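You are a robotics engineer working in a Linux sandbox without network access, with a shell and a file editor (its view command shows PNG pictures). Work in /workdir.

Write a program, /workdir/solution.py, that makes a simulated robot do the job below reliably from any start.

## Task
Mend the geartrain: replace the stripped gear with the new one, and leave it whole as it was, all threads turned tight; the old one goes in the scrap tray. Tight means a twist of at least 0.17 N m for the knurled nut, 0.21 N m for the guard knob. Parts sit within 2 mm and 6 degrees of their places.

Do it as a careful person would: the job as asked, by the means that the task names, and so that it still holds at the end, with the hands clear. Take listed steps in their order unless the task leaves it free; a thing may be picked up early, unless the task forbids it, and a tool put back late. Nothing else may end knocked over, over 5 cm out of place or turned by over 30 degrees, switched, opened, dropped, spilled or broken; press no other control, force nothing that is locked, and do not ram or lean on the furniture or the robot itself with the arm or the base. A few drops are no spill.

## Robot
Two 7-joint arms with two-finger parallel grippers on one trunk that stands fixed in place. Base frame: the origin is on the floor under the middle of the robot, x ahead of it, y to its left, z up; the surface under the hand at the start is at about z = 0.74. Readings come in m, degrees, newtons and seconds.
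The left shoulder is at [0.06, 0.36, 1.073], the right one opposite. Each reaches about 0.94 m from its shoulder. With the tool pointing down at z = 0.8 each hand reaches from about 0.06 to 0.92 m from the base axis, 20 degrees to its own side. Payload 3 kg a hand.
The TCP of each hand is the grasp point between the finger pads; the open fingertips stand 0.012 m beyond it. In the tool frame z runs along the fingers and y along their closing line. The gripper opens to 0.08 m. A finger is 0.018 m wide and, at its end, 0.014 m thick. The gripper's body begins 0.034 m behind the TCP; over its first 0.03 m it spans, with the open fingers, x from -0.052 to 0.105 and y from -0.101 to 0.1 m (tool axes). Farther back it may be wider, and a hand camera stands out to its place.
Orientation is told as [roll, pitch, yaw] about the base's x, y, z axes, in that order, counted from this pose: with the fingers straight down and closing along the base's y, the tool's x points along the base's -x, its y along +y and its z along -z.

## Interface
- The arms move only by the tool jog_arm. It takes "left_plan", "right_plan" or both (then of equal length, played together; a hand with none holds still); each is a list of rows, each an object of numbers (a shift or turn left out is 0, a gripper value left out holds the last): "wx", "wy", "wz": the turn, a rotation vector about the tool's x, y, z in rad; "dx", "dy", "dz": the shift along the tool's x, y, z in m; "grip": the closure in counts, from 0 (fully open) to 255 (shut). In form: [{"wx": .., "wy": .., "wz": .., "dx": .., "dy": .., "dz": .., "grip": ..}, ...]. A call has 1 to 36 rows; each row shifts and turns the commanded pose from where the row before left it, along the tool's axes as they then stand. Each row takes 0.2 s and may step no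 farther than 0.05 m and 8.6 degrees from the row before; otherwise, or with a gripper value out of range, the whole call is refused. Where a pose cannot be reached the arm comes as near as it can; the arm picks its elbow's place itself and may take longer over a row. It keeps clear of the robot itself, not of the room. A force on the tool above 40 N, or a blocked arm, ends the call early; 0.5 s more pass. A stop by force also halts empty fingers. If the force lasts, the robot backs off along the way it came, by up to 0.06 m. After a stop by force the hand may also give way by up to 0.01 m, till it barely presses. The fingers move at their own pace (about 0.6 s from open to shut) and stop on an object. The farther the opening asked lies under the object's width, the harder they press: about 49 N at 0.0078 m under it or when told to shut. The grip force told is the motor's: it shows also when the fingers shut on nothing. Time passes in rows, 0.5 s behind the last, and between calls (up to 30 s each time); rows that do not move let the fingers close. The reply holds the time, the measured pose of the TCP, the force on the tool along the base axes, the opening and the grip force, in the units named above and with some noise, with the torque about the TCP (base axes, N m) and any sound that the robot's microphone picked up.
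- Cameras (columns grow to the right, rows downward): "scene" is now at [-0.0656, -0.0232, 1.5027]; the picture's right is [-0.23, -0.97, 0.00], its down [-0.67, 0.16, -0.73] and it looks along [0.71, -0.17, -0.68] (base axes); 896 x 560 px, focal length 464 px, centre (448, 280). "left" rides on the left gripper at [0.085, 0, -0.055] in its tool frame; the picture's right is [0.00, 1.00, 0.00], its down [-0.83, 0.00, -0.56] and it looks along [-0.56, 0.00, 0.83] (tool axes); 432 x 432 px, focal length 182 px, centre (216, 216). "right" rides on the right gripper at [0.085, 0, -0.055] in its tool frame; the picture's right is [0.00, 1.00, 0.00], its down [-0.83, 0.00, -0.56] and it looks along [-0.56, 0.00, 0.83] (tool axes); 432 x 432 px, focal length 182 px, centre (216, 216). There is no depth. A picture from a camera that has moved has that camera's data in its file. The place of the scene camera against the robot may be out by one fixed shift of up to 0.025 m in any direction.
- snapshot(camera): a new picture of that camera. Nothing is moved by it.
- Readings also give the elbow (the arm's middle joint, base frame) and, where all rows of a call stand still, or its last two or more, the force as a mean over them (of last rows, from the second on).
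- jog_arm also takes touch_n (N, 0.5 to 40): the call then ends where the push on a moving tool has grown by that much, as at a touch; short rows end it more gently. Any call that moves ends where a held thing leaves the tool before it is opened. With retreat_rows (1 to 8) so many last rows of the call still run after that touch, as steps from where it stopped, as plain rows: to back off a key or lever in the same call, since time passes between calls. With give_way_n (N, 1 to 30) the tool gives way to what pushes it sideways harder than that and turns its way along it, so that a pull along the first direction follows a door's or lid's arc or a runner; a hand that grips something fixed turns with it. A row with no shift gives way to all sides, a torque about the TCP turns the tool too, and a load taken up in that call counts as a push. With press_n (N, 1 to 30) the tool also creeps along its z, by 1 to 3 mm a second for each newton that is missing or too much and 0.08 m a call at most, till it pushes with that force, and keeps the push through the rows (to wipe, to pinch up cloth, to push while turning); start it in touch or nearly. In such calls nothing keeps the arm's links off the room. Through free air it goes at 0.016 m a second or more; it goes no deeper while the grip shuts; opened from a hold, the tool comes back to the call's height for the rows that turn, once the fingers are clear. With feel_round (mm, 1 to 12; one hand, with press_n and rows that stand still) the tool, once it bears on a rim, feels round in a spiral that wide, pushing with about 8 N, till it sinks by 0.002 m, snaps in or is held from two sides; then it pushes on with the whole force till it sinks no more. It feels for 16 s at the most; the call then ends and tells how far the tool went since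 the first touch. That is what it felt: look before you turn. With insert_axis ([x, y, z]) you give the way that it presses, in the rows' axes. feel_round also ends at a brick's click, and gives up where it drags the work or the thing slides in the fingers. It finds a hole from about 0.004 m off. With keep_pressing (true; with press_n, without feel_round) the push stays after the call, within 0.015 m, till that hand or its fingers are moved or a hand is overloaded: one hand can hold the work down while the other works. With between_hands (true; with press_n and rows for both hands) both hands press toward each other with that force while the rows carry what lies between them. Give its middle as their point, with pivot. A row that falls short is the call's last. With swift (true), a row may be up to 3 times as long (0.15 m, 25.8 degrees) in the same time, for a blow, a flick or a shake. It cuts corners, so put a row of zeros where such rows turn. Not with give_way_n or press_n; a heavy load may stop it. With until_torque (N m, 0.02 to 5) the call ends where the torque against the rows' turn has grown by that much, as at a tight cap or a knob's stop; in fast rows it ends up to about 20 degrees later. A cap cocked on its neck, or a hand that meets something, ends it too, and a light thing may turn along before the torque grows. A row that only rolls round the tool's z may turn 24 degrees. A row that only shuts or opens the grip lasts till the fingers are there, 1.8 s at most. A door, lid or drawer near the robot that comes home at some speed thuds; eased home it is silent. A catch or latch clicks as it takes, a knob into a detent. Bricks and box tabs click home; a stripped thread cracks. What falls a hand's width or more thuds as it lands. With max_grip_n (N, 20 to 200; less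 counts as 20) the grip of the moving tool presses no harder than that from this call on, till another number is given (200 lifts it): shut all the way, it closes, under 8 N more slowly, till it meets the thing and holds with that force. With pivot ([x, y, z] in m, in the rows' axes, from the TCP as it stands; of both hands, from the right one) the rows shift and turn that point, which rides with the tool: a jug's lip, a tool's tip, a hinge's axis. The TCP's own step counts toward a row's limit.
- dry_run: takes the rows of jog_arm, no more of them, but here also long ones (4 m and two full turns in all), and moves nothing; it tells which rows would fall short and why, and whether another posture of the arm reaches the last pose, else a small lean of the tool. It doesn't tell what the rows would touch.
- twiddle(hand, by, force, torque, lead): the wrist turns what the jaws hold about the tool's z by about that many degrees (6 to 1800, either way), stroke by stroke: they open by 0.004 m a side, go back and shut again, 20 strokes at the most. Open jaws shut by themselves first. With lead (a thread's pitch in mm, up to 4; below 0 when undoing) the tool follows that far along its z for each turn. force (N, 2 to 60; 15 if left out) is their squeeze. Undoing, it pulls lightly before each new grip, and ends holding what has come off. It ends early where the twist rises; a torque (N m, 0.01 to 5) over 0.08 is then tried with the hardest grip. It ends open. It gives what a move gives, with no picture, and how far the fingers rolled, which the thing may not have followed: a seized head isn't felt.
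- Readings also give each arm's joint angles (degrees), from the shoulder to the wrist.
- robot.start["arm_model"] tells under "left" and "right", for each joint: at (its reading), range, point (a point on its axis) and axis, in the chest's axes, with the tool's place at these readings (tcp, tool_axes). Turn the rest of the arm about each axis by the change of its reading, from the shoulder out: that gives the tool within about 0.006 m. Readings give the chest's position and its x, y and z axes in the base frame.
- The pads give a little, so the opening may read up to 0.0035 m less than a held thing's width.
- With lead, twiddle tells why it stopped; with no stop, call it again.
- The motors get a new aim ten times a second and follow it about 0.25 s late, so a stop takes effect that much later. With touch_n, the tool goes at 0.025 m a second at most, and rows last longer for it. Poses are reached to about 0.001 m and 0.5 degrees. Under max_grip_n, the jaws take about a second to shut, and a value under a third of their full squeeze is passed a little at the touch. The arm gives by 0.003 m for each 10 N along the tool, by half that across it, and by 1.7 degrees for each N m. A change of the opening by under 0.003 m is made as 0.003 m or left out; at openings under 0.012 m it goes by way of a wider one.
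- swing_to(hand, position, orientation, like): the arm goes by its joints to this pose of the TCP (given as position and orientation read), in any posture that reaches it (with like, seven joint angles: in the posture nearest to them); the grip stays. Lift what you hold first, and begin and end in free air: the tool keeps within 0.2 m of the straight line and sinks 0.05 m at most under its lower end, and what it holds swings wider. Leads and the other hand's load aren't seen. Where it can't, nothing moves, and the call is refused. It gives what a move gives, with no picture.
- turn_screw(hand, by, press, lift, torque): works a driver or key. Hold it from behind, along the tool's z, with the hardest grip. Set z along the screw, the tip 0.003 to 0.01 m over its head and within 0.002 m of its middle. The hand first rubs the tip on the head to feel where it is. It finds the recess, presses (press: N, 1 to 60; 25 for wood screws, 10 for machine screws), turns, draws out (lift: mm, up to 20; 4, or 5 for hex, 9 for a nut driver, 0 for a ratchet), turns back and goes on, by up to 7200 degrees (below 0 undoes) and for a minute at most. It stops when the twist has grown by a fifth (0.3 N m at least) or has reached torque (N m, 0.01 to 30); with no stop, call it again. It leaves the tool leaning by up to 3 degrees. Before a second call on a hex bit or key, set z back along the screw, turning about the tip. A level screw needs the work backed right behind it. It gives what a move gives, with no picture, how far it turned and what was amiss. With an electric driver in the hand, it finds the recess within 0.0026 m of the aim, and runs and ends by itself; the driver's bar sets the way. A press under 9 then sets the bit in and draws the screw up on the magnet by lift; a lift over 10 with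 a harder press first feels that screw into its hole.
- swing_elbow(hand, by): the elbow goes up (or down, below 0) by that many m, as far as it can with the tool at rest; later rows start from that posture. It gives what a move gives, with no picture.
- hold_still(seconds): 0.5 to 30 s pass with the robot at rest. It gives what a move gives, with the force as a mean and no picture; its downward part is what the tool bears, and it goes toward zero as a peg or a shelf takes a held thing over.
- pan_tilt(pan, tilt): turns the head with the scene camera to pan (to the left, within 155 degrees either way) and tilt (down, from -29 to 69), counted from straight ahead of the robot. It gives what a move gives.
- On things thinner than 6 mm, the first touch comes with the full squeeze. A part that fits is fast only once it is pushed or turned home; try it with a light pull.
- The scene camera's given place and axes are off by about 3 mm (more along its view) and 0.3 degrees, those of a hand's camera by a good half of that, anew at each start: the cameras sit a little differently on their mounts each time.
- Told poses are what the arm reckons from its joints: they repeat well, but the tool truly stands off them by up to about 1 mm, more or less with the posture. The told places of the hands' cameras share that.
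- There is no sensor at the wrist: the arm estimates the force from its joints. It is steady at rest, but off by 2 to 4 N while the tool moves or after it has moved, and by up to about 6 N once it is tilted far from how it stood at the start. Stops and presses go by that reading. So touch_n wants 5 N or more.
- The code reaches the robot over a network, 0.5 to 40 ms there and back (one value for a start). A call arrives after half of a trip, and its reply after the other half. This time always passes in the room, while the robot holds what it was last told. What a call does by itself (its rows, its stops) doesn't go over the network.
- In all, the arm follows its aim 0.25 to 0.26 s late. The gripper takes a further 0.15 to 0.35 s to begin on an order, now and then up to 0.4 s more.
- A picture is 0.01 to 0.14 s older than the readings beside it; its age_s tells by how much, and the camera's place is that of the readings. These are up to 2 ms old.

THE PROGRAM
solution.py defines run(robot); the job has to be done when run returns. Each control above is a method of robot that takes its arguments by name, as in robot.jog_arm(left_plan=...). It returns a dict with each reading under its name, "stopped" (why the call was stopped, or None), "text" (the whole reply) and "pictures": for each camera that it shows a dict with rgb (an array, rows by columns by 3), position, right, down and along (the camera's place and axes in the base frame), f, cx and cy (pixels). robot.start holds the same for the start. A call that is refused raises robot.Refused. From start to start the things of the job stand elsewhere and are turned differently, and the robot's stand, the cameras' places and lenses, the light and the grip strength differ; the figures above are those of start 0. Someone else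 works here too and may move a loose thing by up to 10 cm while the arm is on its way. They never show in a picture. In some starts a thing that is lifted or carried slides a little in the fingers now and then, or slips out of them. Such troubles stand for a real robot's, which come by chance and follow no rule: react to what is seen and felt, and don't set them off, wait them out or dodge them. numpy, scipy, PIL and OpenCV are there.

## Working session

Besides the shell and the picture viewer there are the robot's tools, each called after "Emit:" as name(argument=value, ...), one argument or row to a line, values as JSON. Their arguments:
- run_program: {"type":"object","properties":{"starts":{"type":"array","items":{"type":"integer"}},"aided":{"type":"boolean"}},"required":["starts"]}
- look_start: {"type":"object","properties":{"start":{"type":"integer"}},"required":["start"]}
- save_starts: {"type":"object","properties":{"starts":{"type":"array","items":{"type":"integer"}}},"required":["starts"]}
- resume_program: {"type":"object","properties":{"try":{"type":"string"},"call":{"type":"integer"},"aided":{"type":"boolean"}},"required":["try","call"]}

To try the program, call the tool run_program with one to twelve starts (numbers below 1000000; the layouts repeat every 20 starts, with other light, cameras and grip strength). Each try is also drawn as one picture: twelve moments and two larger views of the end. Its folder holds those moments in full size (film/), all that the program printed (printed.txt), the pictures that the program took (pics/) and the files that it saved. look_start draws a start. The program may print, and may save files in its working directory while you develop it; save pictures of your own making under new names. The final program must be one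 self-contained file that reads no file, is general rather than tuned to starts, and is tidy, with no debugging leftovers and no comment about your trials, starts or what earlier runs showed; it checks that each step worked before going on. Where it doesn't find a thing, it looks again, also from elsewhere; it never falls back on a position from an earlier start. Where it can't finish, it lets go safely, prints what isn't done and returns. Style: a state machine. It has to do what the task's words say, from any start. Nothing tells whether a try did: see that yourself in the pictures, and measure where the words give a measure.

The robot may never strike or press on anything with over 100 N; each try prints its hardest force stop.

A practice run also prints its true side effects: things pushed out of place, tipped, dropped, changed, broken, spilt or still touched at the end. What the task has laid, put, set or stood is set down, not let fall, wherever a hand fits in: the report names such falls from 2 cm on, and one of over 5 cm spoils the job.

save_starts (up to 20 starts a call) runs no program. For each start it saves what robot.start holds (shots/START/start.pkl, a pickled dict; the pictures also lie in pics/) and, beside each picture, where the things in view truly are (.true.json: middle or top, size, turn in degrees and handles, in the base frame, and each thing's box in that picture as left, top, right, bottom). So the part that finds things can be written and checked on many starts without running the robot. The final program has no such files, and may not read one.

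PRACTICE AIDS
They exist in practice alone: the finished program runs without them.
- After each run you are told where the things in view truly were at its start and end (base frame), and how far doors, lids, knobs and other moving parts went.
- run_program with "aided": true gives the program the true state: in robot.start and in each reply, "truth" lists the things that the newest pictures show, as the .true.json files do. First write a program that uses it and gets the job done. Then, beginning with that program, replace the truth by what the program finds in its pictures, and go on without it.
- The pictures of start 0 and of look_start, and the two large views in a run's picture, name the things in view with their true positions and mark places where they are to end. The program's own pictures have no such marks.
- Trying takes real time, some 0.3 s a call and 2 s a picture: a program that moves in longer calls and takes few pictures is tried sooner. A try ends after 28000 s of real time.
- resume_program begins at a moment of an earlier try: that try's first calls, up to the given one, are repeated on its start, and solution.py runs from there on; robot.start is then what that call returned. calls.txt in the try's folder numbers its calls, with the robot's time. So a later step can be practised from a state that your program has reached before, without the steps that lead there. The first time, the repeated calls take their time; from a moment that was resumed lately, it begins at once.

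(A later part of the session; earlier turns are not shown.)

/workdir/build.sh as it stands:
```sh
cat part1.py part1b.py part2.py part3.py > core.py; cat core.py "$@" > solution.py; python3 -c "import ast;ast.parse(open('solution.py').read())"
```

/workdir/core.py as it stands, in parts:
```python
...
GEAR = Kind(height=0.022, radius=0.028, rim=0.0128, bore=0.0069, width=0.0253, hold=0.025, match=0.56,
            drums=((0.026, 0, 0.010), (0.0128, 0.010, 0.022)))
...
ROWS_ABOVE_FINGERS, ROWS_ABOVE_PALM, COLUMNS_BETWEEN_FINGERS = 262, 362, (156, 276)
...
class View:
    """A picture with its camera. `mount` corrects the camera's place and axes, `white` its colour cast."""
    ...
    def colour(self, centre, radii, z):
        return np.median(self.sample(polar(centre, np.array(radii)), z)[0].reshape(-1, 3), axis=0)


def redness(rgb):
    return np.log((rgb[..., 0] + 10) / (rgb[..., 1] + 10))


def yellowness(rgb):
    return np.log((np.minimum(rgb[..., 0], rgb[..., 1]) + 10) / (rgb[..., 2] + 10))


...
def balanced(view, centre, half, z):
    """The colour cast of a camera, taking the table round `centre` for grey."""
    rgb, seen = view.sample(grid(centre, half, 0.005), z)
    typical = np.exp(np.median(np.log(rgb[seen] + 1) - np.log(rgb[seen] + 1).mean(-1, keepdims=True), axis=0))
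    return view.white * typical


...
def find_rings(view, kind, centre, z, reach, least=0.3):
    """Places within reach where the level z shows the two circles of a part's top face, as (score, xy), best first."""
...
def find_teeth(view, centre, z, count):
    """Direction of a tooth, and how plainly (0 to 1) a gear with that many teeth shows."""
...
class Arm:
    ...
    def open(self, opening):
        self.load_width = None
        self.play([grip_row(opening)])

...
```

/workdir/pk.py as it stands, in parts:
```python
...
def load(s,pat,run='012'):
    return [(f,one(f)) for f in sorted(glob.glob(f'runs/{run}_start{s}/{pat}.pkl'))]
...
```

```bash
cd /workdir; sed -n '/def sits_home/,$p' solution.py; mkdir -p bak4; cp part1.py part1b.py part2.py part3.py solution.py bak4/; sh build.sh dev.py
```

```text
    def sits_home(self, part):
        found = self.ring_near(self.look(ROWS_ABOVE_PALM), part.kind, part.home, self.top(part, SEAT[part.kind]))
        return found is not None and distance(found, part.home) < 0.002

    def recover(self):
        """Get the hand free after a trouble, and take the errand up from where the part now is."""
        arm, part = self.arm, self.part
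        arm.adopt()
        if arm.squeezing and not part.held:
            arm.open(arm.opening + 0.012)
        arm.shift(arm.aim[:2], arm.aim[2] + 0.025)
        if part.held:
            return State.STAND if self.askew else State.PARK
        return State.FETCH if part.mounted else State.SEARCH

    def inspect(self):
        """Look over the finished work, and take the hand away."""
        bench = self.bench
        view = self.look_over(bench.centre, 0.19)
        for knob in bench.parts[:2]:
            if self.ring_near(view, KNOB, knob.home, self.top(knob), 0.003) is None:
                raise Trouble(f'the {knob.name} does not show in its place')
        self.arm.move(bench.at(0, 0.12), bench.table + 0.27)
        return State.DONE

    def stand_down(self):
        """Set down what the hand holds, and lift the hand clear."""
        arm = self.arm
        try:
            arm.adopt()
            if self.part and self.part.held:
                arm.feel_down(self.grip_height(self.part, 0.0))
            arm.open(arm.opening + 0.012)
            arm.shift(arm.aim[:2], max(arm.aim[2], TABLE_GUESS + 0.2), step=0.015)
        except (Trouble, self.robot.Refused) as trouble:
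            print(f'While standing down: {trouble}.')


def run(robot):
    Job(robot).run()
```

Emit:
run_program(
  starts=[300,301],
  aided=true,
)

```text
start 300: the program ran to its end; ended at 982 s after 588 calls; force stops 0; side effects: none; picture: runs/024_start300/film.png
truly, at the start (base frame, m): small gear middle [0.665, -0.176, 0.771], turned -90.0 degrees; new gear middle [0.634, -0.514, 0.751], turned -119.0 degrees; thrust collar middle [0.665, -0.222, 0.786], turned -90.0 degrees; large gear middle [0.665, -0.276, 0.771], turned -90.0 degrees; thrust collar middle [0.665, -0.276, 0.786], turned -90.0 degrees; gear guard middle [0.665, -0.23, 0.828], turned -90.0 degrees; knurled nut middle [0.665, -0.176, 0.797], turned -90.0 degrees; knurled nut middle [0.665, -0.222, 0.797], turned -90.0 degrees; knurled nut middle [0.665, -0.276, 0.797], turned -90.0 degrees; guard knob middle [0.665, -0.134, 0.829], turned -90.0 degrees; guard knob middle [0.665, -0.326, 0.829], turned -90.0 degrees; stripped gear middle [0.665, -0.222, 0.771], turned -90.0 degrees; scrap tray top [0.67, 0.03, 0.744], turned -90.0 degrees; scrap tray middle [0.67, 0.03, 0.754], turned -90.0 degrees; gear leaflet middle [0.874, -0.005, 0.873], turned -95.0 degrees
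truly, at the end (base frame, m): small gear middle [0.665, -0.176, 0.771], turned -90.0 degrees; thrust collar middle [0.665, -0.176, 0.786], turned -90.0 degrees; new gear middle [0.665, -0.222, 0.771], turned -63.0 degrees; thrust collar middle [0.664, -0.222, 0.786], turned -91.0 degrees; large gear middle [0.665, -0.276, 0.771], turned -90.0 degrees; thrust collar middle [0.665, -0.276, 0.786], turned -90.0 degrees; gear guard middle [0.666, -0.23, 0.828], turned -90.0 degrees; knurled nut middle [0.665, -0.176, 0.797], turned -90.0 degrees; knurled nut middle [0.665, -0.222, 0.797], turned -69.0 degrees; knurled nut middle [0.665, -0.276, 0.797], turned -90.0 degrees; guard knob middle [0.665, -0.134, 0.829], turned -16.0 degrees; guard knob middle [0.665, -0.326, 0.829], turned -79.0 degrees; stripped gear middle [0.67, 0.03, 0.755], turned -135.0 degrees; scrap tray top [0.67, 0.03, 0.744], turned -90.0 degrees; scrap tray middle [0.67, 0.03, 0.754], turned -90.0 degrees; fuse cover middle [0.62, 0.495, 0.776], turned -90.0 degrees
Park the left knob: it slipped out of the fingers.
The geartrain is mended and the stripped gear is in the scrap tray.

start 301: the program ran to its end; ended at 969 s after 564 calls; force stops 0; side effects: none; picture: runs/024_start301/film.png
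truly, at the start (base frame, m): small gear middle [0.615, 0.024, 0.771], turned -90.0 degrees; thrust collar middle [0.615, 0.024, 0.786], turned -90.0 degrees; new gear middle [0.619, -0.242, 0.751], turned -174.0 degrees; thrust collar middle [0.615, -0.022, 0.786], turned -90.0 degrees; large gear middle [0.615, -0.076, 0.771], turned -90.0 degrees; thrust collar middle [0.615, -0.076, 0.786], turned -90.0 degrees; gear guard middle [0.615, -0.03, 0.828], turned -90.0 degrees; knurled nut middle [0.615, 0.024, 0.797], turned -90.0 degrees; knurled nut middle [0.615, -0.022, 0.797], turned -90.0 degrees; knurled nut middle [0.615, -0.076, 0.797], turned -90.0 degrees; guard knob middle [0.615, 0.066, 0.829], turned -90.0 degrees; guard knob middle [0.615, -0.126, 0.829], turned -90.0 degrees; stripped gear middle [0.615, -0.022, 0.771], turned -90.0 degrees; scrap tray top [0.62, 0.23, 0.744], turned -90.0 degrees; gear leaflet middle [0.815, 0.288, 0.873], turned -94.0 degrees; scrap tray middle [0.62, 0.23, 0.754], turned -90.0 degrees
truly, at the end (base frame, m): small gear middle [0.615, 0.024, 0.771], turned -90.0 degrees; thrust collar middle [0.615, 0.024, 0.786], turned -90.0 degrees; new gear middle [0.615, -0.022, 0.771], turned -159.0 degrees; thrust collar middle [0.615, -0.022, 0.786], turned -91.0 degrees; large gear middle [0.615, -0.076, 0.771], turned -90.0 degrees; thrust collar middle [0.615, -0.076, 0.786], turned -90.0 degrees; gear guard middle [0.615, -0.03, 0.828], turned -90.0 degrees; knurled nut middle [0.615, 0.024, 0.797], turned -90.0 degrees; knurled nut middle [0.615, -0.022, 0.797], turned -7.0 degrees; knurled nut middle [0.615, -0.076, 0.797], turned -90.0 degrees; guard knob middle [0.615, 0.066, 0.829], turned -77.0 degrees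; guard knob middle [0.615, -0.126, 0.829], turned -76.0 degrees; stripped gear middle [0.617, 0.227, 0.755], turned -135.0 degrees; scrap tray top [0.62, 0.23, 0.744], turned -90.0 degrees; scrap tray middle [0.62, 0.23, 0.754], turned -90.0 degrees
Fit the nut: it slipped out of the fingers.
The geartrain is mended and the stripped gear is in the scrap tray.
```

```bash
cd /workdir; sh build.sh; md5sum solution.py; ls runs/023_start301/pics | head -8; ls runs/023_start301/pics | wc -l; cat runs/023_start301/pics/$(ls runs/023_start301/pics | grep json | head -3 | tail -1) | head -c 600; echo; ls runs/023_start300/film; awk '{printf "%s:%s%s ", $1,$2, ($4=="snapshot"?"S":($4=="hold_still"?"h":""))}' runs/023_start300/calls.txt | head -c 6000
```

```text
ec1cb2eae5b14c2160b9371bd0406e9a  solution.py
000_left.json
000_left.png
000_right.json
000_right.png
000_scene.json
000_scene.png
002_scene.json
002_scene.png
222
{"position": [-0.0676, 0.0044, 1.4957], "right": [0.0454, -0.999, 0.0], "down": [-0.7326, -0.0333, -0.6798], "along": [0.6791, 0.0308, -0.7334], "f": 343.0, "cx": 448.0, "cy": 280.0, "age_s": 0.018}
00_0s.png
01_36s.png
02_77s.png
03_119s.png
04_170s.png
05_241s.png
06_336s.png
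07_467s.png
08_644s.png
09_753s.png
10_882s.png
11_1014s.png
1:2.5 2:2.6S 3:4.4 4:5.4h 5:5.4S 6:6.8 7:7.9h 8:7.9S 9:11.4 10:12.5h 11:12.5S 12:18.6 13:19.6h 14:19.6S 15:24.8 16:26.1 17:28.2 18:30.3 19:31.0 20:33.1 21:33.9 22:34.8 23:35.9 24:39.1 25:40.1h 26:40.1S 27:45.5 28:46.5h 29:46.5S 30:50.5 31:51.5h 32:51.5S 33:55.5 34:56.5h 35:56.5S 36:60.1 37:61.1h 38:61.1S 39:66.1 40:67.1h 41:67.1S 42:71.1 43:72.1h 44:72.1S 45:76.1 46:77.1h 47:77.2S 48:78.4 49:79.3 50:81.2 51:84.3 52:85.3 53:87.8 54:90.9 55:91.9 56:94.5 57:97.7 58:98.9 59:101.4 60:102.1 61:105.2 62:106.4 63:108.9 64:112.0 65:113.4 66:115.9 67:119.0 68:120.0 69:122.6 70:125.7 71:126.9 72:129.4 73:130.1 74:133.2 75:134.8 76:137.4 77:140.7 78:141.8 79:142.5 80:143.4 81:146.0 82:149.0 83:150.1 84:151.2h 85:151.2S 86:152.3 87:156.7 88:157.8 89:159.7 90:161.4 91:165.0 92:166.0h 93:166.0S 94:170.0 95:171.0h 96:171.0S 97:174.9 98:176.0h 99:176.0S 100:178.4 101:179.4h 102:179.4S 103:182.4 104:183.4h 105:183.4S 106:186.4 107:187.5h 108:187.5S 109:190.4 110:191.5h 111:191.5S 112:195.6 113:199.1 114:200.1h 115:200.2S 116:201.7 117:202.8h 118:202.8S 119:204.5 120:206.2 121:207.2h 122:207.2S 123:208.2 124:210.0 125:212.1 126:214.7 127:215.9 128:217.2 129:218.2h 130:218.2S 131:223.4 132:224.7 133:226.7 134:229.8 135:230.9 136:233.5 137:234.2 138:237.3 139:238.4 140:241.0 141:244.1 142:245.2 143:247.9 144:251.1 145:252.2 146:254.7 147:255.4 148:259.3 149:261.2 150:263.8 151:264.5 152:267.6 153:268.7 154:271.3 155:274.2 156:275.3 157:277.9 158:281.0 159:281.9 160:284.4 161:287.6 162:288.7 163:289.4 164:290.8 165:293.4 166:296.5 167:297.7 168:298.7h 169:298.7S 170:299.9 171:305.1 172:307.4 173:309.9 174:311.1 175:312.4 176:313.4h 177:313.4S 178:314.6 179:318.7 180:321.3 181:322.6 182:323.6h 183:323.6S 184:325.2 185:328.6 186:330.5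 187:333.2 188:334.3 189:335.6 190:336.7h 191:336.7S 192:340.2 193:341.3h 194:341.3S 195:345.5 196:346.5h 197:346.5S 198:350.1 199:351.1h 200:351.1S 201:354.7 202:355.7h 203:355.7S 204:356.9 205:358.1 206:360.0 207:363.2 208:364.1 209:366.6 210:369.8 211:370.7 212:373.2 213:376.4 214:377.3 215:379.9 216:380.6 217:383.8 218:384.7 219:387.2 220:390.4 221:391.5 222:394.0 223:397.3 224:398.4 225:400.9 226:404.1 227:405.2 228:407.7 229:408.4 230:411.7 231:412.6 232:415.1 233:418.4 234:419.5 235:420.2 236:421.3 237:423.9 238:424.6 239:427.7 240:428.9 241:429.9h 242:429.9S 243:431.1 244:436.7 245:439.1 246:441.9 247:443.1 248:444.4 249:445.4h 250:445.4S 251:446.6 252:450.9 253:453.5 254:454.6 255:455.6h 256:455.6S 257:457.4 258:462.1 259:463.2 260:465.1 261:466.7 262:469.8 263:470.8h 264:470.9S 265:474.8 266:475.8h 267:475.9S 268:479.8 269:480.8h 270:480.8S 271:483.0 272:484.1h 273:484.1S 274:487.1 275:488.1h 276:488.1S 277:491.1 278:492.1h 279:492.1S 280:495.0 281:496.1h 282:496.1S 283:498.5 284:502.0 285:503.1h 286:503.1S 287:504.6 288:505.6h 289:505.7S 290:507.4 291:509.3 292:510.3h 293:510.3S 294:511.2 295:514.2 296:516.3 297:518.5 298:519.6 299:521.0 300:522.0h 301:522.0S 302:523.2 303:527.7 304:530.3 305:531.2 306:532.2h 307:532.2S 308:534.4 309:541.4 310:542.4h 311:542.4S 312:543.8 313:545.8 314:548.2 315:549.4 316:550.7 317:552.2 318:553.2h 319:553.3S 320:557.6 321:558.7h 322:558.7S 323:559.6 324:564.6 325:565.6h 326:565.6S 327:567.2 328:568.2h 329:568.2S 330:570.0 331:571.6 332:572.6h 333:572.6S 334:573.6 335:580.5 336:581.3 337:582.3h 338:582.3S 339:584.9 340:587.4 341:588.5 342:589.8 343:590.9 344:595.5 345:596.5h 346:596.5S 347:598.1 348:599.1h 349:599.2S 350:600.9 351:602.6 352:603.6h 353:603.6S 354:604.5 355:610.5 356:611.2 357:612.3h 358:612.3S 359:613.8 360:616.4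 361:617.5 362:618.9 363:619.8 364:624.1 365:625.2h 366:625.2S 367:626.8 368:627.8h 369:627.8S 370:629.6 371:631.6 372:632.6h 373:632.6S 374:633.6 375:639.3 376:640.3 377:641.3h 378:641.3S 379:644.0 380:647.2 381:648.3 382:649.0 383:651.2 384:651.9 385:654.5 386:657.6 387:658.7 388:661.3 389:664.5 390:665.6 391:668.1 392:668.9 393:672.0 394:673.1 395:675.7 396:678.6 397:679.7 398:682.3 399:685.4 400:686.5 401:689.2 402:692.3 403:693.5 404:696.0 405:697.3 406:699.6 407:700.8 408:703.1 409:703.8 410:705.0 411:707.3 412:708.4 413:710.8 414:712.1 415:714.4 416:715.5 417:717.9 418:718.6 419:719.9 420:721.4 421:722.7 422:723.6 423:724.7 424:725.7 425:726.8 426:729.7 427:730.6 428:732.0 429:733.1 430:734.2 431:735.3 432:736.4 433:737.4 434:738.5 435:739.6 436:742.2 437:743.3 438:744.4 439:745.6 440:746.5 441:747.4 442:748.5 443:751.7 444:752.9 445:754.0 446:754.9 447:756.0 448:757.4 449:758.4h 450:758.4S 451:759.2 452:762.5 453:763.5h 454:763.6S 455:765.1 456:766.1h 457:766.2S 458:767.9 459:769.2 460:770.3h 461:770.3S 462:771.2 463:774.6 464:775.3 465:776.3h 466:776.3S 467:777.7 468:780.3 469:781.6 470:783.0 471:784.1 472:788.2 473:789.3h 474:789.3S 475:790.8 476:791.9h 477:791.9S 478:793.6 479:795.3 480:796.3h 481:796.3S 482:797.2 483:802.0 484:802.7 485:803.8h 486:803.8S 487:806.5 488:809.7 489:810.9 490:811.6 491:812.9 492:813.7 493:816.2 494:819.3 495:820.7 496:823.2 497:823.9 498:827.1 499:828.6 500:831.2 501:834.4 502:835.3 503:837.8 504:841.0 505:841.9 506:844.4 507:845.1 508:848.3 509:849.4 510:852.0 511:855.1 512:856.2 513:858.7 514:859.9 515:862.2 516:863.5 517:865.9 518:866.6 519:867.7 520:870.1 521:871.2 522:873.5 523:874.6 524:877.0 525:878.5 526:881.0 527:882.1 528:883.6 529:884.8 530:885.9 531:886.8 532:888.3 533:889.5 534:890.6 535:891.5 536:892.9 537:893.9h 538:893.9S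 539:895.1 540:900.2 541:901.2h 542:901.2S 543:902.8 544:903.8h 545:903.8S 546:905.6 547:907.3 548:908.3h 549:908.3S 550:909.3 551:914.6 552:915.3 553:916.4h 554:916.4S 555:919.5 556:922.8 557:923.9 558:924.6 559:926.0 560:926.7 561:929.2 562:930.0 563:932.9 564:934.0 565:936.5 566:937.3 567:940.4 568:941.5 569:944.1 570:947.2 571:948.3 572:951.0 573:951.8 574:955.0 575:956.1 576:958.6 577:961.8 578:962.9 579:965.4 580:966.1 581:969.3 582:970.2 583:972.7 584:973.9 585:976.2 586:977.3 587:979.7 588:980.8 589:983.1 590:984.3 591:986.6 592:987.7 593:990.0 594:991.4 595:993.7 596:994.5 597:995.6 598:997.1 599:998.2 600:999.4 601:1000.5 602:1001.6
```

```bash
cd /workdir; ls runs/023_start301/pics | grep png | tr '\n' ' '; cat > /tmp/m.py <<'E'
import sys,glob,json,cv2,numpy as np
d=sys.argv[1]; a,b=int(sys.argv[2]),int(sys.argv[3]); cols=int(sys.argv[4]); sc=float(sys.argv[5]) if len(sys.argv)>5 else 0.7
fs=[f for f in sorted(glob.glob(f'runs/{d}/pics/*_right.png')) if a<=int(f.split('/')[-1][:3])<=b]
ims=[]
for f in fs:
    im=cv2.resize(cv2.imread(f),None,fx=sc,fy=sc,interpolation=cv2.INTER_AREA); j=json.load(open(f[:-3]+'json'))
    cv2.putText(im,f.split('/')[-1][:3]+' '+str(np.round(j['position'],2).tolist()),(3,14),0,0.42,(0,255,255),1); ims.append(im)
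while len(ims)%cols: ims.append(np.zeros_like(ims[0]))
cv2.imwrite('view/a.png',np.vstack([np.hstack(ims[i:i+cols]) for i in range(0,len(ims),cols)]))
E
python3 /tmp/m.py 023_start301 270 400 6 0.55
```

```text
000_left.png 000_right.png 000_scene.png 002_scene.png 005_right.png 009_right.png 012_right.png 016_right.png 031_right.png 035_right.png 039_right.png 043_right.png 047_right.png 051_right.png 055_right.png 059_right.png 108_right.png 117_right.png 164_right.png 173_right.png 180_right.png 189_right.png 192_right.png 195_right.png 199_right.png 202_right.png 244_right.png 253_right.png 259_right.png 268_right.png 274_right.png 279_right.png 287_right.png 290_right.png 295_right.png 298_right.png 303_right.png 306_right.png 309_right.png 312_right.png 316_right.png 319_right.png 322_right.png 326_right.png 329_right.png 335_right.png 338_right.png 341_right.png 344_right.png 347_right.png 350_right.png 354_right.png 358_right.png 361_right.png 366_right.png 369_right.png 373_right.png 376_right.png 379_right.png 382_right.png 385_right.png 399_right.png 402_right.png 405_right.png 408_right.png 411_right.png 415_right.png 418_right.png 422_right.png 425_right.png 429_right.png 434_right.png 443_right.png 446_right.png 450_right.png 455_right.png 465_right.png 469_right.png 472_right.png 476_right.png 484_right.png 487_right.png 491_right.png 494_right.png 497_right.png 500_right.png 503_right.png 507_right.png 510_right.png 514_right.png 519_right.png 528_right.png 531_right.png 535_right.png 540_right.png 600_right.png 604_right.png 607_right.png 612_right.png 617_right.png 625_right.png 628_right.png 632_right.png 637_right.png 692_right.png 696_right.png 699_right.png 703_right.png 708_right.png 764_right.png 767_right.png 
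```

View /workdir/view/a.png

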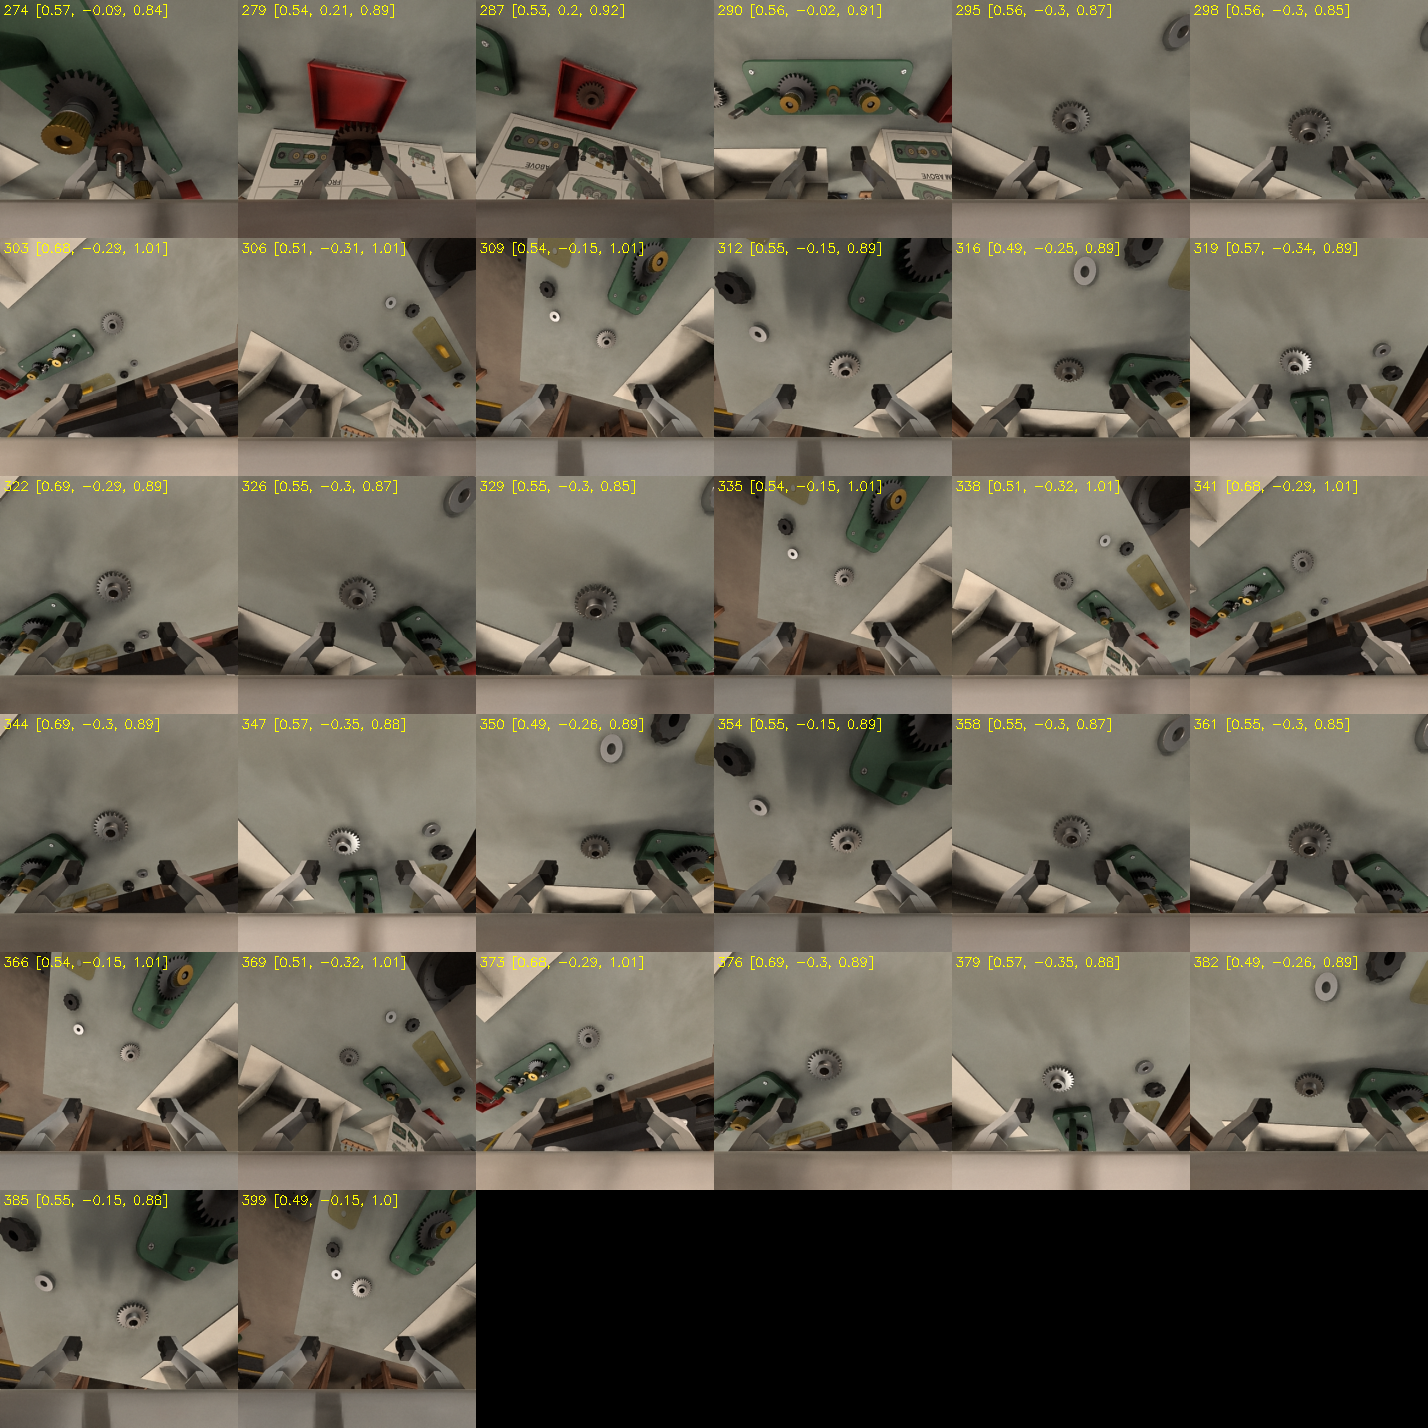

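```bash
cd /workdir; cat > /tmp/g.py <<'E'
import sys,json,cv2,numpy as np
sys.path.insert(0,'/workdir')
from core import *
def load(d,n):
    f=f'runs/{d}/pics/{n:03d}_right.png'; j=json.load(open(f[:-3]+'json')); j['rgb']=cv2.imread(f)[...,::-1].copy(); return j
d='023_start301'
v=View(load(d,5),rows=ROWS_ABOVE_FINGERS); white=balanced(v,np.array([0.515,-0.03]),0.2,0.74); print(white)
for n in (295,298,326,329,358,361):
    v=View(load(d,n),white=white,rows=ROWS_ABOVE_PALM); z=0.74+0.022
    for s,xy in find_rings(v,GEAR,np.array([0.619,-0.242]),z,0.02,0.1)[:2]:
        c=v.colour(xy,np.linspace(GEAR.bore,GEAR.rim,7)[2:5],z)
        print(n,round(s,2),xy.round(4),np.round(find_teeth(v,xy,0.75,26),2),c.round(),redness(c).round(2),yellowness(c).round(2))
E
OMP_NUM_THREADS=1 python3 /tmp/g.py; for s in 304 307 308 309; do echo $s; cat runs/023_start$s/printed.txt; done
```

```text
[1.06578207 1.02847254 0.91117656]
295 0.61 [ 0.6184 -0.2432] [-1.61  0.68] [77. 74. 75.] 0.03 -0.01
298 0.56 [ 0.6184 -0.2438] [-1.72  0.25] [74. 71. 71.] 0.04 -0.01
326 0.58 [ 0.6184 -0.2432] [-1.53  0.64] [72. 69. 70.] 0.04 -0.01
329 0.53 [ 0.6178 -0.2438] [-3.14  0.21] [74. 69. 68.] 0.06 0.01
358 0.58 [ 0.6184 -0.2432] [-1.42  0.59] [75. 71. 72.] 0.04 -0.01
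361 0.55 [ 0.6184 -0.2432] [-0.81  0.21] [73. 68. 66.] 0.06 0.02
304
Pick the right knob: it is not where it was.
The geartrain is mended and the stripped gear is in the scrap tray.
307
Pick the right knob: it is not where it was.
The geartrain is mended and the stripped gear is in the scrap tray.
308
Pick the collar: it is not where it was.
The geartrain is mended and the stripped gear is in the scrap tray.
309
Park the guard: it slipped out of the fingers.
Park the guard: it slipped out of the fingers.
Seize the guard: the fingers did not close on it.
Park the nut: it slipped out of the fingers.
Pick the collar: it slipped out of the fingers.
Fit the nut: it slipped out of the fingers.
The geartrain is mended and the stripped gear is in the scrap tray.
```

```bash
cd /workdir; cat > solution.py <<'E'
def run(robot):
    s = robot.start
    print({k: v for k, v in s.items() if k.startswith('right') or k in ('stopped', 'time')})
E
awk 'NR>1{d=$2-p; if($4=="jog_arm") printf "%s:%.1f ", $1,d} {p=$2}' runs/023_start300/calls.txt | fold -w 200 | tail -22
```

```text
3:1.8 6:1.4 9:3.5 12:6.1 15:5.2 16:1.3 17:2.1 18:2.1 19:0.7 20:2.1 21:0.8 22:0.9 23:1.1 24:3.2 27:5.4 30:4.0 33:4.0 36:3.6 39:5.0 42:4.0 45:4.0 48:1.2 49:0.9 50:1.9 51:3.1 52:1.0 53:2.5 54:3.1 55:1.0 
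56:2.6 57:3.2 58:1.2 59:2.5 60:0.7 61:3.1 62:1.2 63:2.5 64:3.1 65:1.4 66:2.5 67:3.1 68:1.0 69:2.6 70:3.1 71:1.2 72:2.5 73:0.7 74:3.1 75:1.6 76:2.6 77:3.3 78:1.1 79:0.7 80:0.9 81:2.6 82:3.0 83:1.1 86:1
.1 87:4.4 88:1.1 89:1.9 90:1.7 91:3.6 94:4.0 97:3.9 100:2.4 103:3.0 106:3.0 109:2.9 112:4.1 113:3.5 116:1.5 119:1.7 120:1.7 123:1.0 124:1.8 125:2.1 126:2.6 127:1.2 128:1.3 131:5.2 132:1.3 133:2.0 134:
3.1 135:1.1 136:2.6 137:0.7 138:3.1 139:1.1 140:2.6 141:3.1 142:1.1 143:2.7 144:3.2 145:1.1 146:2.5 147:0.7 148:3.9 149:1.9 150:2.6 151:0.7 152:3.1 153:1.1 154:2.6 155:2.9 156:1.1 157:2.6 158:3.1 159:
0.9 160:2.5 161:3.2 162:1.1 163:0.7 164:1.4 165:2.6 166:3.1 167:1.2 170:1.2 171:5.2 172:2.3 173:2.5 174:1.2 175:1.3 178:1.2 179:4.1 180:2.6 181:1.3 184:1.6 185:3.4 186:1.9 187:2.7 188:1.1 189:1.3 192:
3.5 195:4.2 198:3.6 201:3.6 204:1.2 205:1.2 206:1.9 207:3.2 208:0.9 209:2.5 210:3.2 211:0.9 212:2.5 213:3.2 214:0.9 215:2.6 216:0.7 217:3.2 218:0.9 219:2.5 220:3.2 221:1.1 222:2.5 223:3.3 224:1.1 225:
2.5 226:3.2 227:1.1 228:2.5 229:0.7 230:3.3 231:0.9 232:2.5 233:3.3 234:1.1 235:0.7 236:1.1 237:2.6 238:0.7 239:3.1 240:1.2 243:1.2 244:5.6 245:2.4 246:2.8 247:1.2 248:1.3 251:1.2 252:4.3 253:2.6 254:
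1.1 257:1.8 258:4.7 259:1.1 260:1.9 261:1.6 262:3.1 265:3.9 268:3.9 271:2.2 274:3.0 277:3.0 280:2.9 283:2.4 284:3.5 287:1.5 290:1.7 291:1.9 294:0.9 295:3.0 296:2.1 297:2.2 298:1.1 299:1.4 302:1.2 303:
4.5 304:2.6 305:0.9 308:2.2 309:7.0 312:1.4 313:2.0 314:2.4 315:1.2 316:1.3 317:1.5 320:4.3 323:0.9 324:5.0 327:1.6 330:1.8 331:1.6 334:1.0 335:6.9 336:0.8 339:2.6 340:2.5 341:1.1 342:1.3 343:1.1 344:
4.6 347:1.6 350:1.7 351:1.7 354:0.9 355:6.0 356:0.7 359:1.5 360:2.6 361:1.1 362:1.4 363:0.9 364:4.3 367:1.6 370:1.8 371:2.0 374:1.0 375:5.7 376:1.0 379:2.7 380:3.2 381:1.1 382:0.7 383:2.2 384:0.7 385:
2.6 386:3.1 387:1.1 388:2.6 389:3.2 390:1.1 391:2.5 392:0.8 393:3.1 394:1.1 395:2.6 396:2.9 397:1.1 398:2.6 399:3.1 400:1.1 401:2.7 402:3.1 403:1.2 404:2.5 405:1.3 406:2.3 407:1.2 408:2.3 409:0.7 410:
1.2 411:2.3 412:1.1 413:2.4 414:1.3 415:2.3 416:1.1 417:2.4 418:0.7 419:1.3 420:1.5 421:1.3 422:0.9 423:1.1 424:1.0 425:1.1 426:2.9 427:0.9 428:1.4 429:1.1 430:1.1 431:1.1 432:1.1 433:1.0 434:1.1 435:
1.1 436:2.6 437:1.1 438:1.1 439:1.2 440:0.9 441:0.9 442:1.1 443:3.2 444:1.2 445:1.1 446:0.9 447:1.1 448:1.4 451:0.8 452:3.3 455:1.5 458:1.7 459:1.3 462:0.9 463:3.4 464:0.7 467:1.4 468:2.6 469:1.3 470:
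1.4 471:1.1 472:4.1 475:1.5 478:1.7 479:1.7 482:0.9 483:4.8 484:0.7 487:2.7 488:3.2 489:1.2 490:0.7 491:1.3 492:0.8 493:2.5 494:3.1 495:1.4 496:2.5 497:0.7 498:3.2 499:1.5 500:2.6 501:3.2 502:0.9 503:
2.5 504:3.2 505:0.9 506:2.5 507:0.7 508:3.2 509:1.1 510:2.6 511:3.1 512:1.1 513:2.5 514:1.2 515:2.3 516:1.3 517:2.4 518:0.7 519:1.1 520:2.4 521:1.1 522:2.3 523:1.1 524:2.4 525:1.5 526:2.5 527:1.1 528:
1.5 529:1.2 530:1.1 531:0.9 532:1.5 533:1.2 534:1.1 535:0.9 536:1.4 539:1.2 540:5.1 543:1.6 546:1.8 547:1.7 550:1.0 551:5.3 552:0.7 555:3.1 556:3.3 557:1.1 558:0.7 559:1.4 560:0.7 561:2.5 562:0.8 563:
2.9 564:1.1 565:2.5 566:0.8 567:3.1 568:1.1 569:2.6 570:3.1 571:1.1 572:2.7 573:0.8 574:3.2 575:1.1 576:2.5 577:3.2 578:1.1 579:2.5 580:0.7 581:3.2 582:0.9 583:2.5 584:1.2 585:2.3 586:1.1 587:2.4 588:
1.1 589:2.3 590:1.2 591:2.3 592:1.1 593:2.3 594:1.4 595:2.3 596:0.8 597:1.1 598:1.5 599:1.1 600:1.2 601:1.1 602:1.1 603:1.2 604:1.0 605:1.5 606:1.3 609:3.1 612:1.7 
```

Emit:
resume_program(
  try="023_start300",
  call=148,
)

```text
start 300: the program ran to its end; ended at 259 s after 0 calls; force stops 1, the hardest at 40 N; side effects: gear knob1 is still touched; picture: runs/025_start300/film.png
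truly, at the start (base frame, m): small gear middle [0.665, -0.176, 0.771], turned -90.0 degrees; new gear middle [0.634, -0.514, 0.751], turned -119.0 degrees; thrust collar middle [0.665, -0.222, 0.786], turned -90.0 degrees; large gear middle [0.665, -0.276, 0.771], turned -90.0 degrees; thrust collar middle [0.665, -0.276, 0.786], turned -90.0 degrees; gear guard middle [0.665, -0.23, 0.828], turned -90.0 degrees; knurled nut middle [0.665, -0.176, 0.797], turned -90.0 degrees; knurled nut middle [0.665, -0.222, 0.797], turned -90.0 degrees; knurled nut middle [0.665, -0.276, 0.797], turned -90.0 degrees; guard knob middle [0.665, -0.134, 0.829], turned -90.0 degrees; guard knob middle [0.665, -0.326, 0.829], turned -90.0 degrees; stripped gear middle [0.665, -0.222, 0.771], turned -90.0 degrees; scrap tray top [0.67, 0.03, 0.744], turned -90.0 degrees; scrap tray middle [0.67, 0.03, 0.754], turned -90.0 degrees; gear leaflet middle [0.874, -0.005, 0.873], turned -95.0 degrees
truly, at the end (base frame, m): small gear middle [0.665, -0.176, 0.771], turned -90.0 degrees; thrust collar middle [0.665, -0.176, 0.786], turned -90.0 degrees; new gear middle [0.634, -0.514, 0.751], turned -119.0 degrees; thrust collar middle [0.665, -0.222, 0.786], turned -90.0 degrees; large gear middle [0.665, -0.276, 0.771], turned -90.0 degrees; thrust collar middle [0.665, -0.276, 0.786], turned -90.0 degrees; gear guard middle [0.665, -0.23, 0.829], turned -90.0 degrees; knurled nut middle [0.665, -0.176, 0.797], turned -90.0 degrees; knurled nut middle [0.665, -0.222, 0.797], turned -90.0 degrees; knurled nut middle [0.665, -0.276, 0.797], turned -90.0 degrees; guard knob middle [0.665, -0.134, 0.833], turned -70.0 degrees; guard knob middle [0.5, -0.39, 0.749], turned -168.0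 degrees; stripped gear middle [0.665, -0.222, 0.771], turned -90.0 degrees; scrap tray top [0.67, 0.03, 0.744], turned -90.0 degrees; scrap tray middle [0.67, 0.03, 0.754], turned -90.0 degrees; gear leaflet middle [0.874, -0.005, 0.873], turned -95.0 degrees
{'stopped': None, 'time': 259.3, 'right_position': [0.6652, -0.1332, 0.8386], 'right_orientation': [-0.1, 0.2, 160.8], 'right_wrist_force': [0.4, -0.7, 0.8], 'right_ft_torque': [0.07, 0.06, -0.02], 'right_gripper_width': 0.029, 'right_grip_force': 42.0, 'right_joint angles': [25.8, 34.8, -5.6, 105.3, 4.9, 40.0, -143.3], 'right_elbow': [0.286, -0.2599, 1.2861], "right joints allow a turn about the tool's z of": [290.0, -100.0]}
```

Emit:
resume_program(
  try="023_start300",
  call=87,
)

```text
start 300: the program ran to its end; ended at 157 s after 0 calls; force stops 1, the hardest at 40 N; side effects: none; picture: runs/026_start300/film.png
truly, at the start (base frame, m): small gear middle [0.665, -0.176, 0.771], turned -90.0 degrees; new gear middle [0.634, -0.514, 0.751], turned -119.0 degrees; thrust collar middle [0.665, -0.222, 0.786], turned -90.0 degrees; large gear middle [0.665, -0.276, 0.771], turned -90.0 degrees; thrust collar middle [0.665, -0.276, 0.786], turned -90.0 degrees; gear guard middle [0.665, -0.23, 0.828], turned -90.0 degrees; knurled nut middle [0.665, -0.176, 0.797], turned -90.0 degrees; knurled nut middle [0.665, -0.222, 0.797], turned -90.0 degrees; knurled nut middle [0.665, -0.276, 0.797], turned -90.0 degrees; guard knob middle [0.665, -0.134, 0.829], turned -90.0 degrees; guard knob middle [0.665, -0.326, 0.829], turned -90.0 degrees; stripped gear middle [0.665, -0.222, 0.771], turned -90.0 degrees; scrap tray top [0.67, 0.03, 0.744], turned -90.0 degrees; scrap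 tray middle [0.67, 0.03, 0.754], turned -90.0 degrees; gear leaflet middle [0.874, -0.005, 0.873], turned -95.0 degrees
truly, at the end (base frame, m): small gear middle [0.665, -0.176, 0.771], turned -90.0 degrees; new gear middle [0.634, -0.514, 0.751], turned -119.0 degrees; thrust collar middle [0.665, -0.222, 0.786], turned -90.0 degrees; large gear middle [0.665, -0.276, 0.771], turned -90.0 degrees; thrust collar middle [0.665, -0.276, 0.786], turned -90.0 degrees; gear guard middle [0.665, -0.23, 0.828], turned -90.0 degrees; knurled nut middle [0.665, -0.176, 0.797], turned -90.0 degrees; knurled nut middle [0.665, -0.222, 0.797], turned -90.0 degrees; knurled nut middle [0.665, -0.276, 0.797], turned -90.0 degrees; guard knob middle [0.665, -0.134, 0.829], turned -90.0 degrees; guard knob middle [0.533, -0.387, 0.749], turned -168.0 degrees; stripped gear middle [0.665, -0.222, 0.771], turned -90.0 degrees; scrap tray top [0.67, 0.03, 0.744], turned -90.0 degrees; fuse cover middle [0.62, 0.495, 0.776], turned -90.0 degrees; pump leaflet middle [0.916, -0.45, 0.873], turned 90.0 degrees
{'stopped': 'stopped in row 20 (right hand): the held thing left the tool; the commanded pose is now the measured one', 'time': 156.7, 'right_position': [0.5008, -0.3889, 0.7971], 'right_orientation': [-0.1, -0.5, 9.8], 'right_wrist_force': [0.0, -0.3, 0.7], 'right_ft_torque': [0.1, -0.04, 0.03], 'right_gripper_width': 0.0, 'right_grip_force': 32.5, 'right_joint angles': [-3.1, 16.8, -0.6, 147.8, 0.5, 14.8, -13.9], 'right_elbow': [0.23, -0.3699, 1.3521], "right joints allow a turn about the tool's z of": [180.0, -240.0]}
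```

Emit:
resume_program(
  try="023_start300",
  call=51,
)

```text
start 300: the program ran to its end; ended at 84 s after 0 calls; force stops 1, the hardest at 40 N; side effects: gear knob2 is still touched; picture: runs/027_start300/film.png
truly, at the start (base frame, m): small gear middle [0.665, -0.176, 0.771], turned -90.0 degrees; new gear middle [0.634, -0.514, 0.751], turned -119.0 degrees; thrust collar middle [0.665, -0.222, 0.786], turned -90.0 degrees; large gear middle [0.665, -0.276, 0.771], turned -90.0 degrees; thrust collar middle [0.665, -0.276, 0.786], turned -90.0 degrees; gear guard middle [0.665, -0.23, 0.828], turned -90.0 degrees; knurled nut middle [0.665, -0.176, 0.797], turned -90.0 degrees; knurled nut middle [0.665, -0.222, 0.797], turned -90.0 degrees; knurled nut middle [0.665, -0.276, 0.797], turned -90.0 degrees; guard knob middle [0.665, -0.134, 0.829], turned -90.0 degrees; guard knob middle [0.665, -0.326, 0.829], turned -90.0 degrees; stripped gear middle [0.665, -0.222, 0.771], turned -90.0 degrees; scrap tray top [0.67, 0.03, 0.744], turned -90.0 degrees; scrap tray middle [0.67, 0.03, 0.754], turned -90.0 degrees; gear leaflet middle [0.874, -0.005, 0.873], turned -95.0 degrees
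truly, at the end (base frame, m): small gear middle [0.665, -0.176, 0.771], turned -90.0 degrees; thrust collar middle [0.665, -0.176, 0.786], turned -90.0 degrees; new gear middle [0.634, -0.514, 0.751], turned -119.0 degrees; thrust collar middle [0.665, -0.222, 0.786], turned -90.0 degrees; large gear middle [0.665, -0.276, 0.771], turned -90.0 degrees; thrust collar middle [0.665, -0.276, 0.786], turned -90.0 degrees; gear guard middle [0.665, -0.23, 0.828], turned -90.0 degrees; knurled nut middle [0.665, -0.176, 0.797], turned -90.0 degrees; knurled nut middle [0.665, -0.222, 0.797], turned -90.0 degrees; knurled nut middle [0.665, -0.276, 0.797], turned -90.0 degrees; guard knob middle [0.665, -0.134, 0.829], turned -90.0 degrees; guard knob middle [0.665, -0.326, 0.83], turned 130.0 degrees; stripped gear middle [0.665, -0.222, 0.771], turned -90.0 degrees; scrap tray top [0.67, 0.03, 0.744], turned -90.0 degrees; pump leaflet middle [0.916, -0.45, 0.873], turned 90.0 degrees; scrap tray middle [0.67, 0.03, 0.754], turned -90.0 degrees
{'stopped': None, 'time': 84.3, 'right_position': [0.6655, -0.3251, 0.8363], 'right_orientation': [-0.1, 0.1, 143.8], 'right_wrist_force': [2.0, -2.3, 1.2], 'right_ft_torque': [-0.05, -0.14, 0.11], 'right_gripper_width': 0.0288, 'right_grip_force': 42.0, 'right_joint angles': [-21.5, 32.6, 25.2, 114.2, -22.1, 37.7, -126.0], 'right_elbow': [0.29, -0.4129, 1.2991], "right joints allow a turn about the tool's z of": [290.0, -100.0]}
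```

Emit:
resume_program(
  try="023_start300",
  call=18,
)

```text
start 300: the program ran to its end; ended at 30 s after 0 calls; force stops 1, the hardest at 40 N; side effects: none; picture: runs/028_start300/film.png
truly, at the start (base frame, m): small gear middle [0.665, -0.176, 0.771], turned -90.0 degrees; new gear middle [0.634, -0.514, 0.751], turned -119.0 degrees; thrust collar middle [0.665, -0.222, 0.786], turned -90.0 degrees; large gear middle [0.665, -0.276, 0.771], turned -90.0 degrees; thrust collar middle [0.665, -0.276, 0.786], turned -90.0 degrees; gear guard middle [0.665, -0.23, 0.828], turned -90.0 degrees; knurled nut middle [0.665, -0.176, 0.797], turned -90.0 degrees; knurled nut middle [0.665, -0.222, 0.797], turned -90.0 degrees; knurled nut middle [0.665, -0.276, 0.797], turned -90.0 degrees; guard knob middle [0.665, -0.134, 0.829], turned -90.0 degrees; guard knob middle [0.665, -0.326, 0.829], turned -90.0 degrees; stripped gear middle [0.665, -0.222, 0.771], turned -90.0 degrees; scrap tray top [0.67, 0.03, 0.744], turned -90.0 degrees; scrap tray middle [0.67, 0.03, 0.754], turned -90.0 degrees; gear leaflet middle [0.874, -0.005, 0.873], turned -95.0 degrees
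truly, at the end (base frame, m): small gear middle [0.665, -0.176, 0.771], turned -90.0 degrees; new gear middle [0.634, -0.514, 0.751], turned -119.0 degrees; thrust collar middle [0.665, -0.222, 0.786], turned -90.0 degrees; large gear middle [0.665, -0.276, 0.771], turned -90.0 degrees; thrust collar middle [0.665, -0.276, 0.786], turned -90.0 degrees; gear guard middle [0.665, -0.23, 0.828], turned -90.0 degrees; knurled nut middle [0.665, -0.176, 0.797], turned -90.0 degrees; knurled nut middle [0.665, -0.222, 0.797], turned -90.0 degrees; knurled nut middle [0.665, -0.276, 0.797], turned -90.0 degrees; guard knob middle [0.665, -0.134, 0.829], turned -90.0 degrees; guard knob middle [0.665, -0.326, 0.829], turned -90.0 degrees; stripped gear middle [0.665, -0.222, 0.771], turned -90.0 degrees; scrap tray top [0.67, 0.03, 0.744], turned -90.0 degrees; scrap tray middle [0.67, 0.03, 0.754], turned -90.0 degrees; gear leaflet middle [0.874, -0.005, 0.873], turned -95.0 degrees; fuse cover middle [0.62, 0.495, 0.776], turned -90.0 degrees
{'stopped': 'stopped in row 8 (right hand): the force on the tool passed its limit at 40 N (the readings are from after the stop); the commanded pose is now the measured one', 'time': 30.3, 'right_position': [0.5358, -0.1611, 0.7528], 'right_orientation': [0.0, 0.2, 9.9], 'right_wrist_force': [-0.2, 0.1, 0.4], 'right_ft_torque': [-0.04, -0.07, 0.08], 'right_gripper_width': 0.0198, 'right_grip_force': 0.0, 'right_joint angles': [15.7, 31.3, 5.6, 131.2, -9.1, 18.1, 19.3], 'right_elbow': [0.283, -0.2889, 1.3011], "right joints allow a turn about the tool's z of": [150.0, -270.0]}
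```

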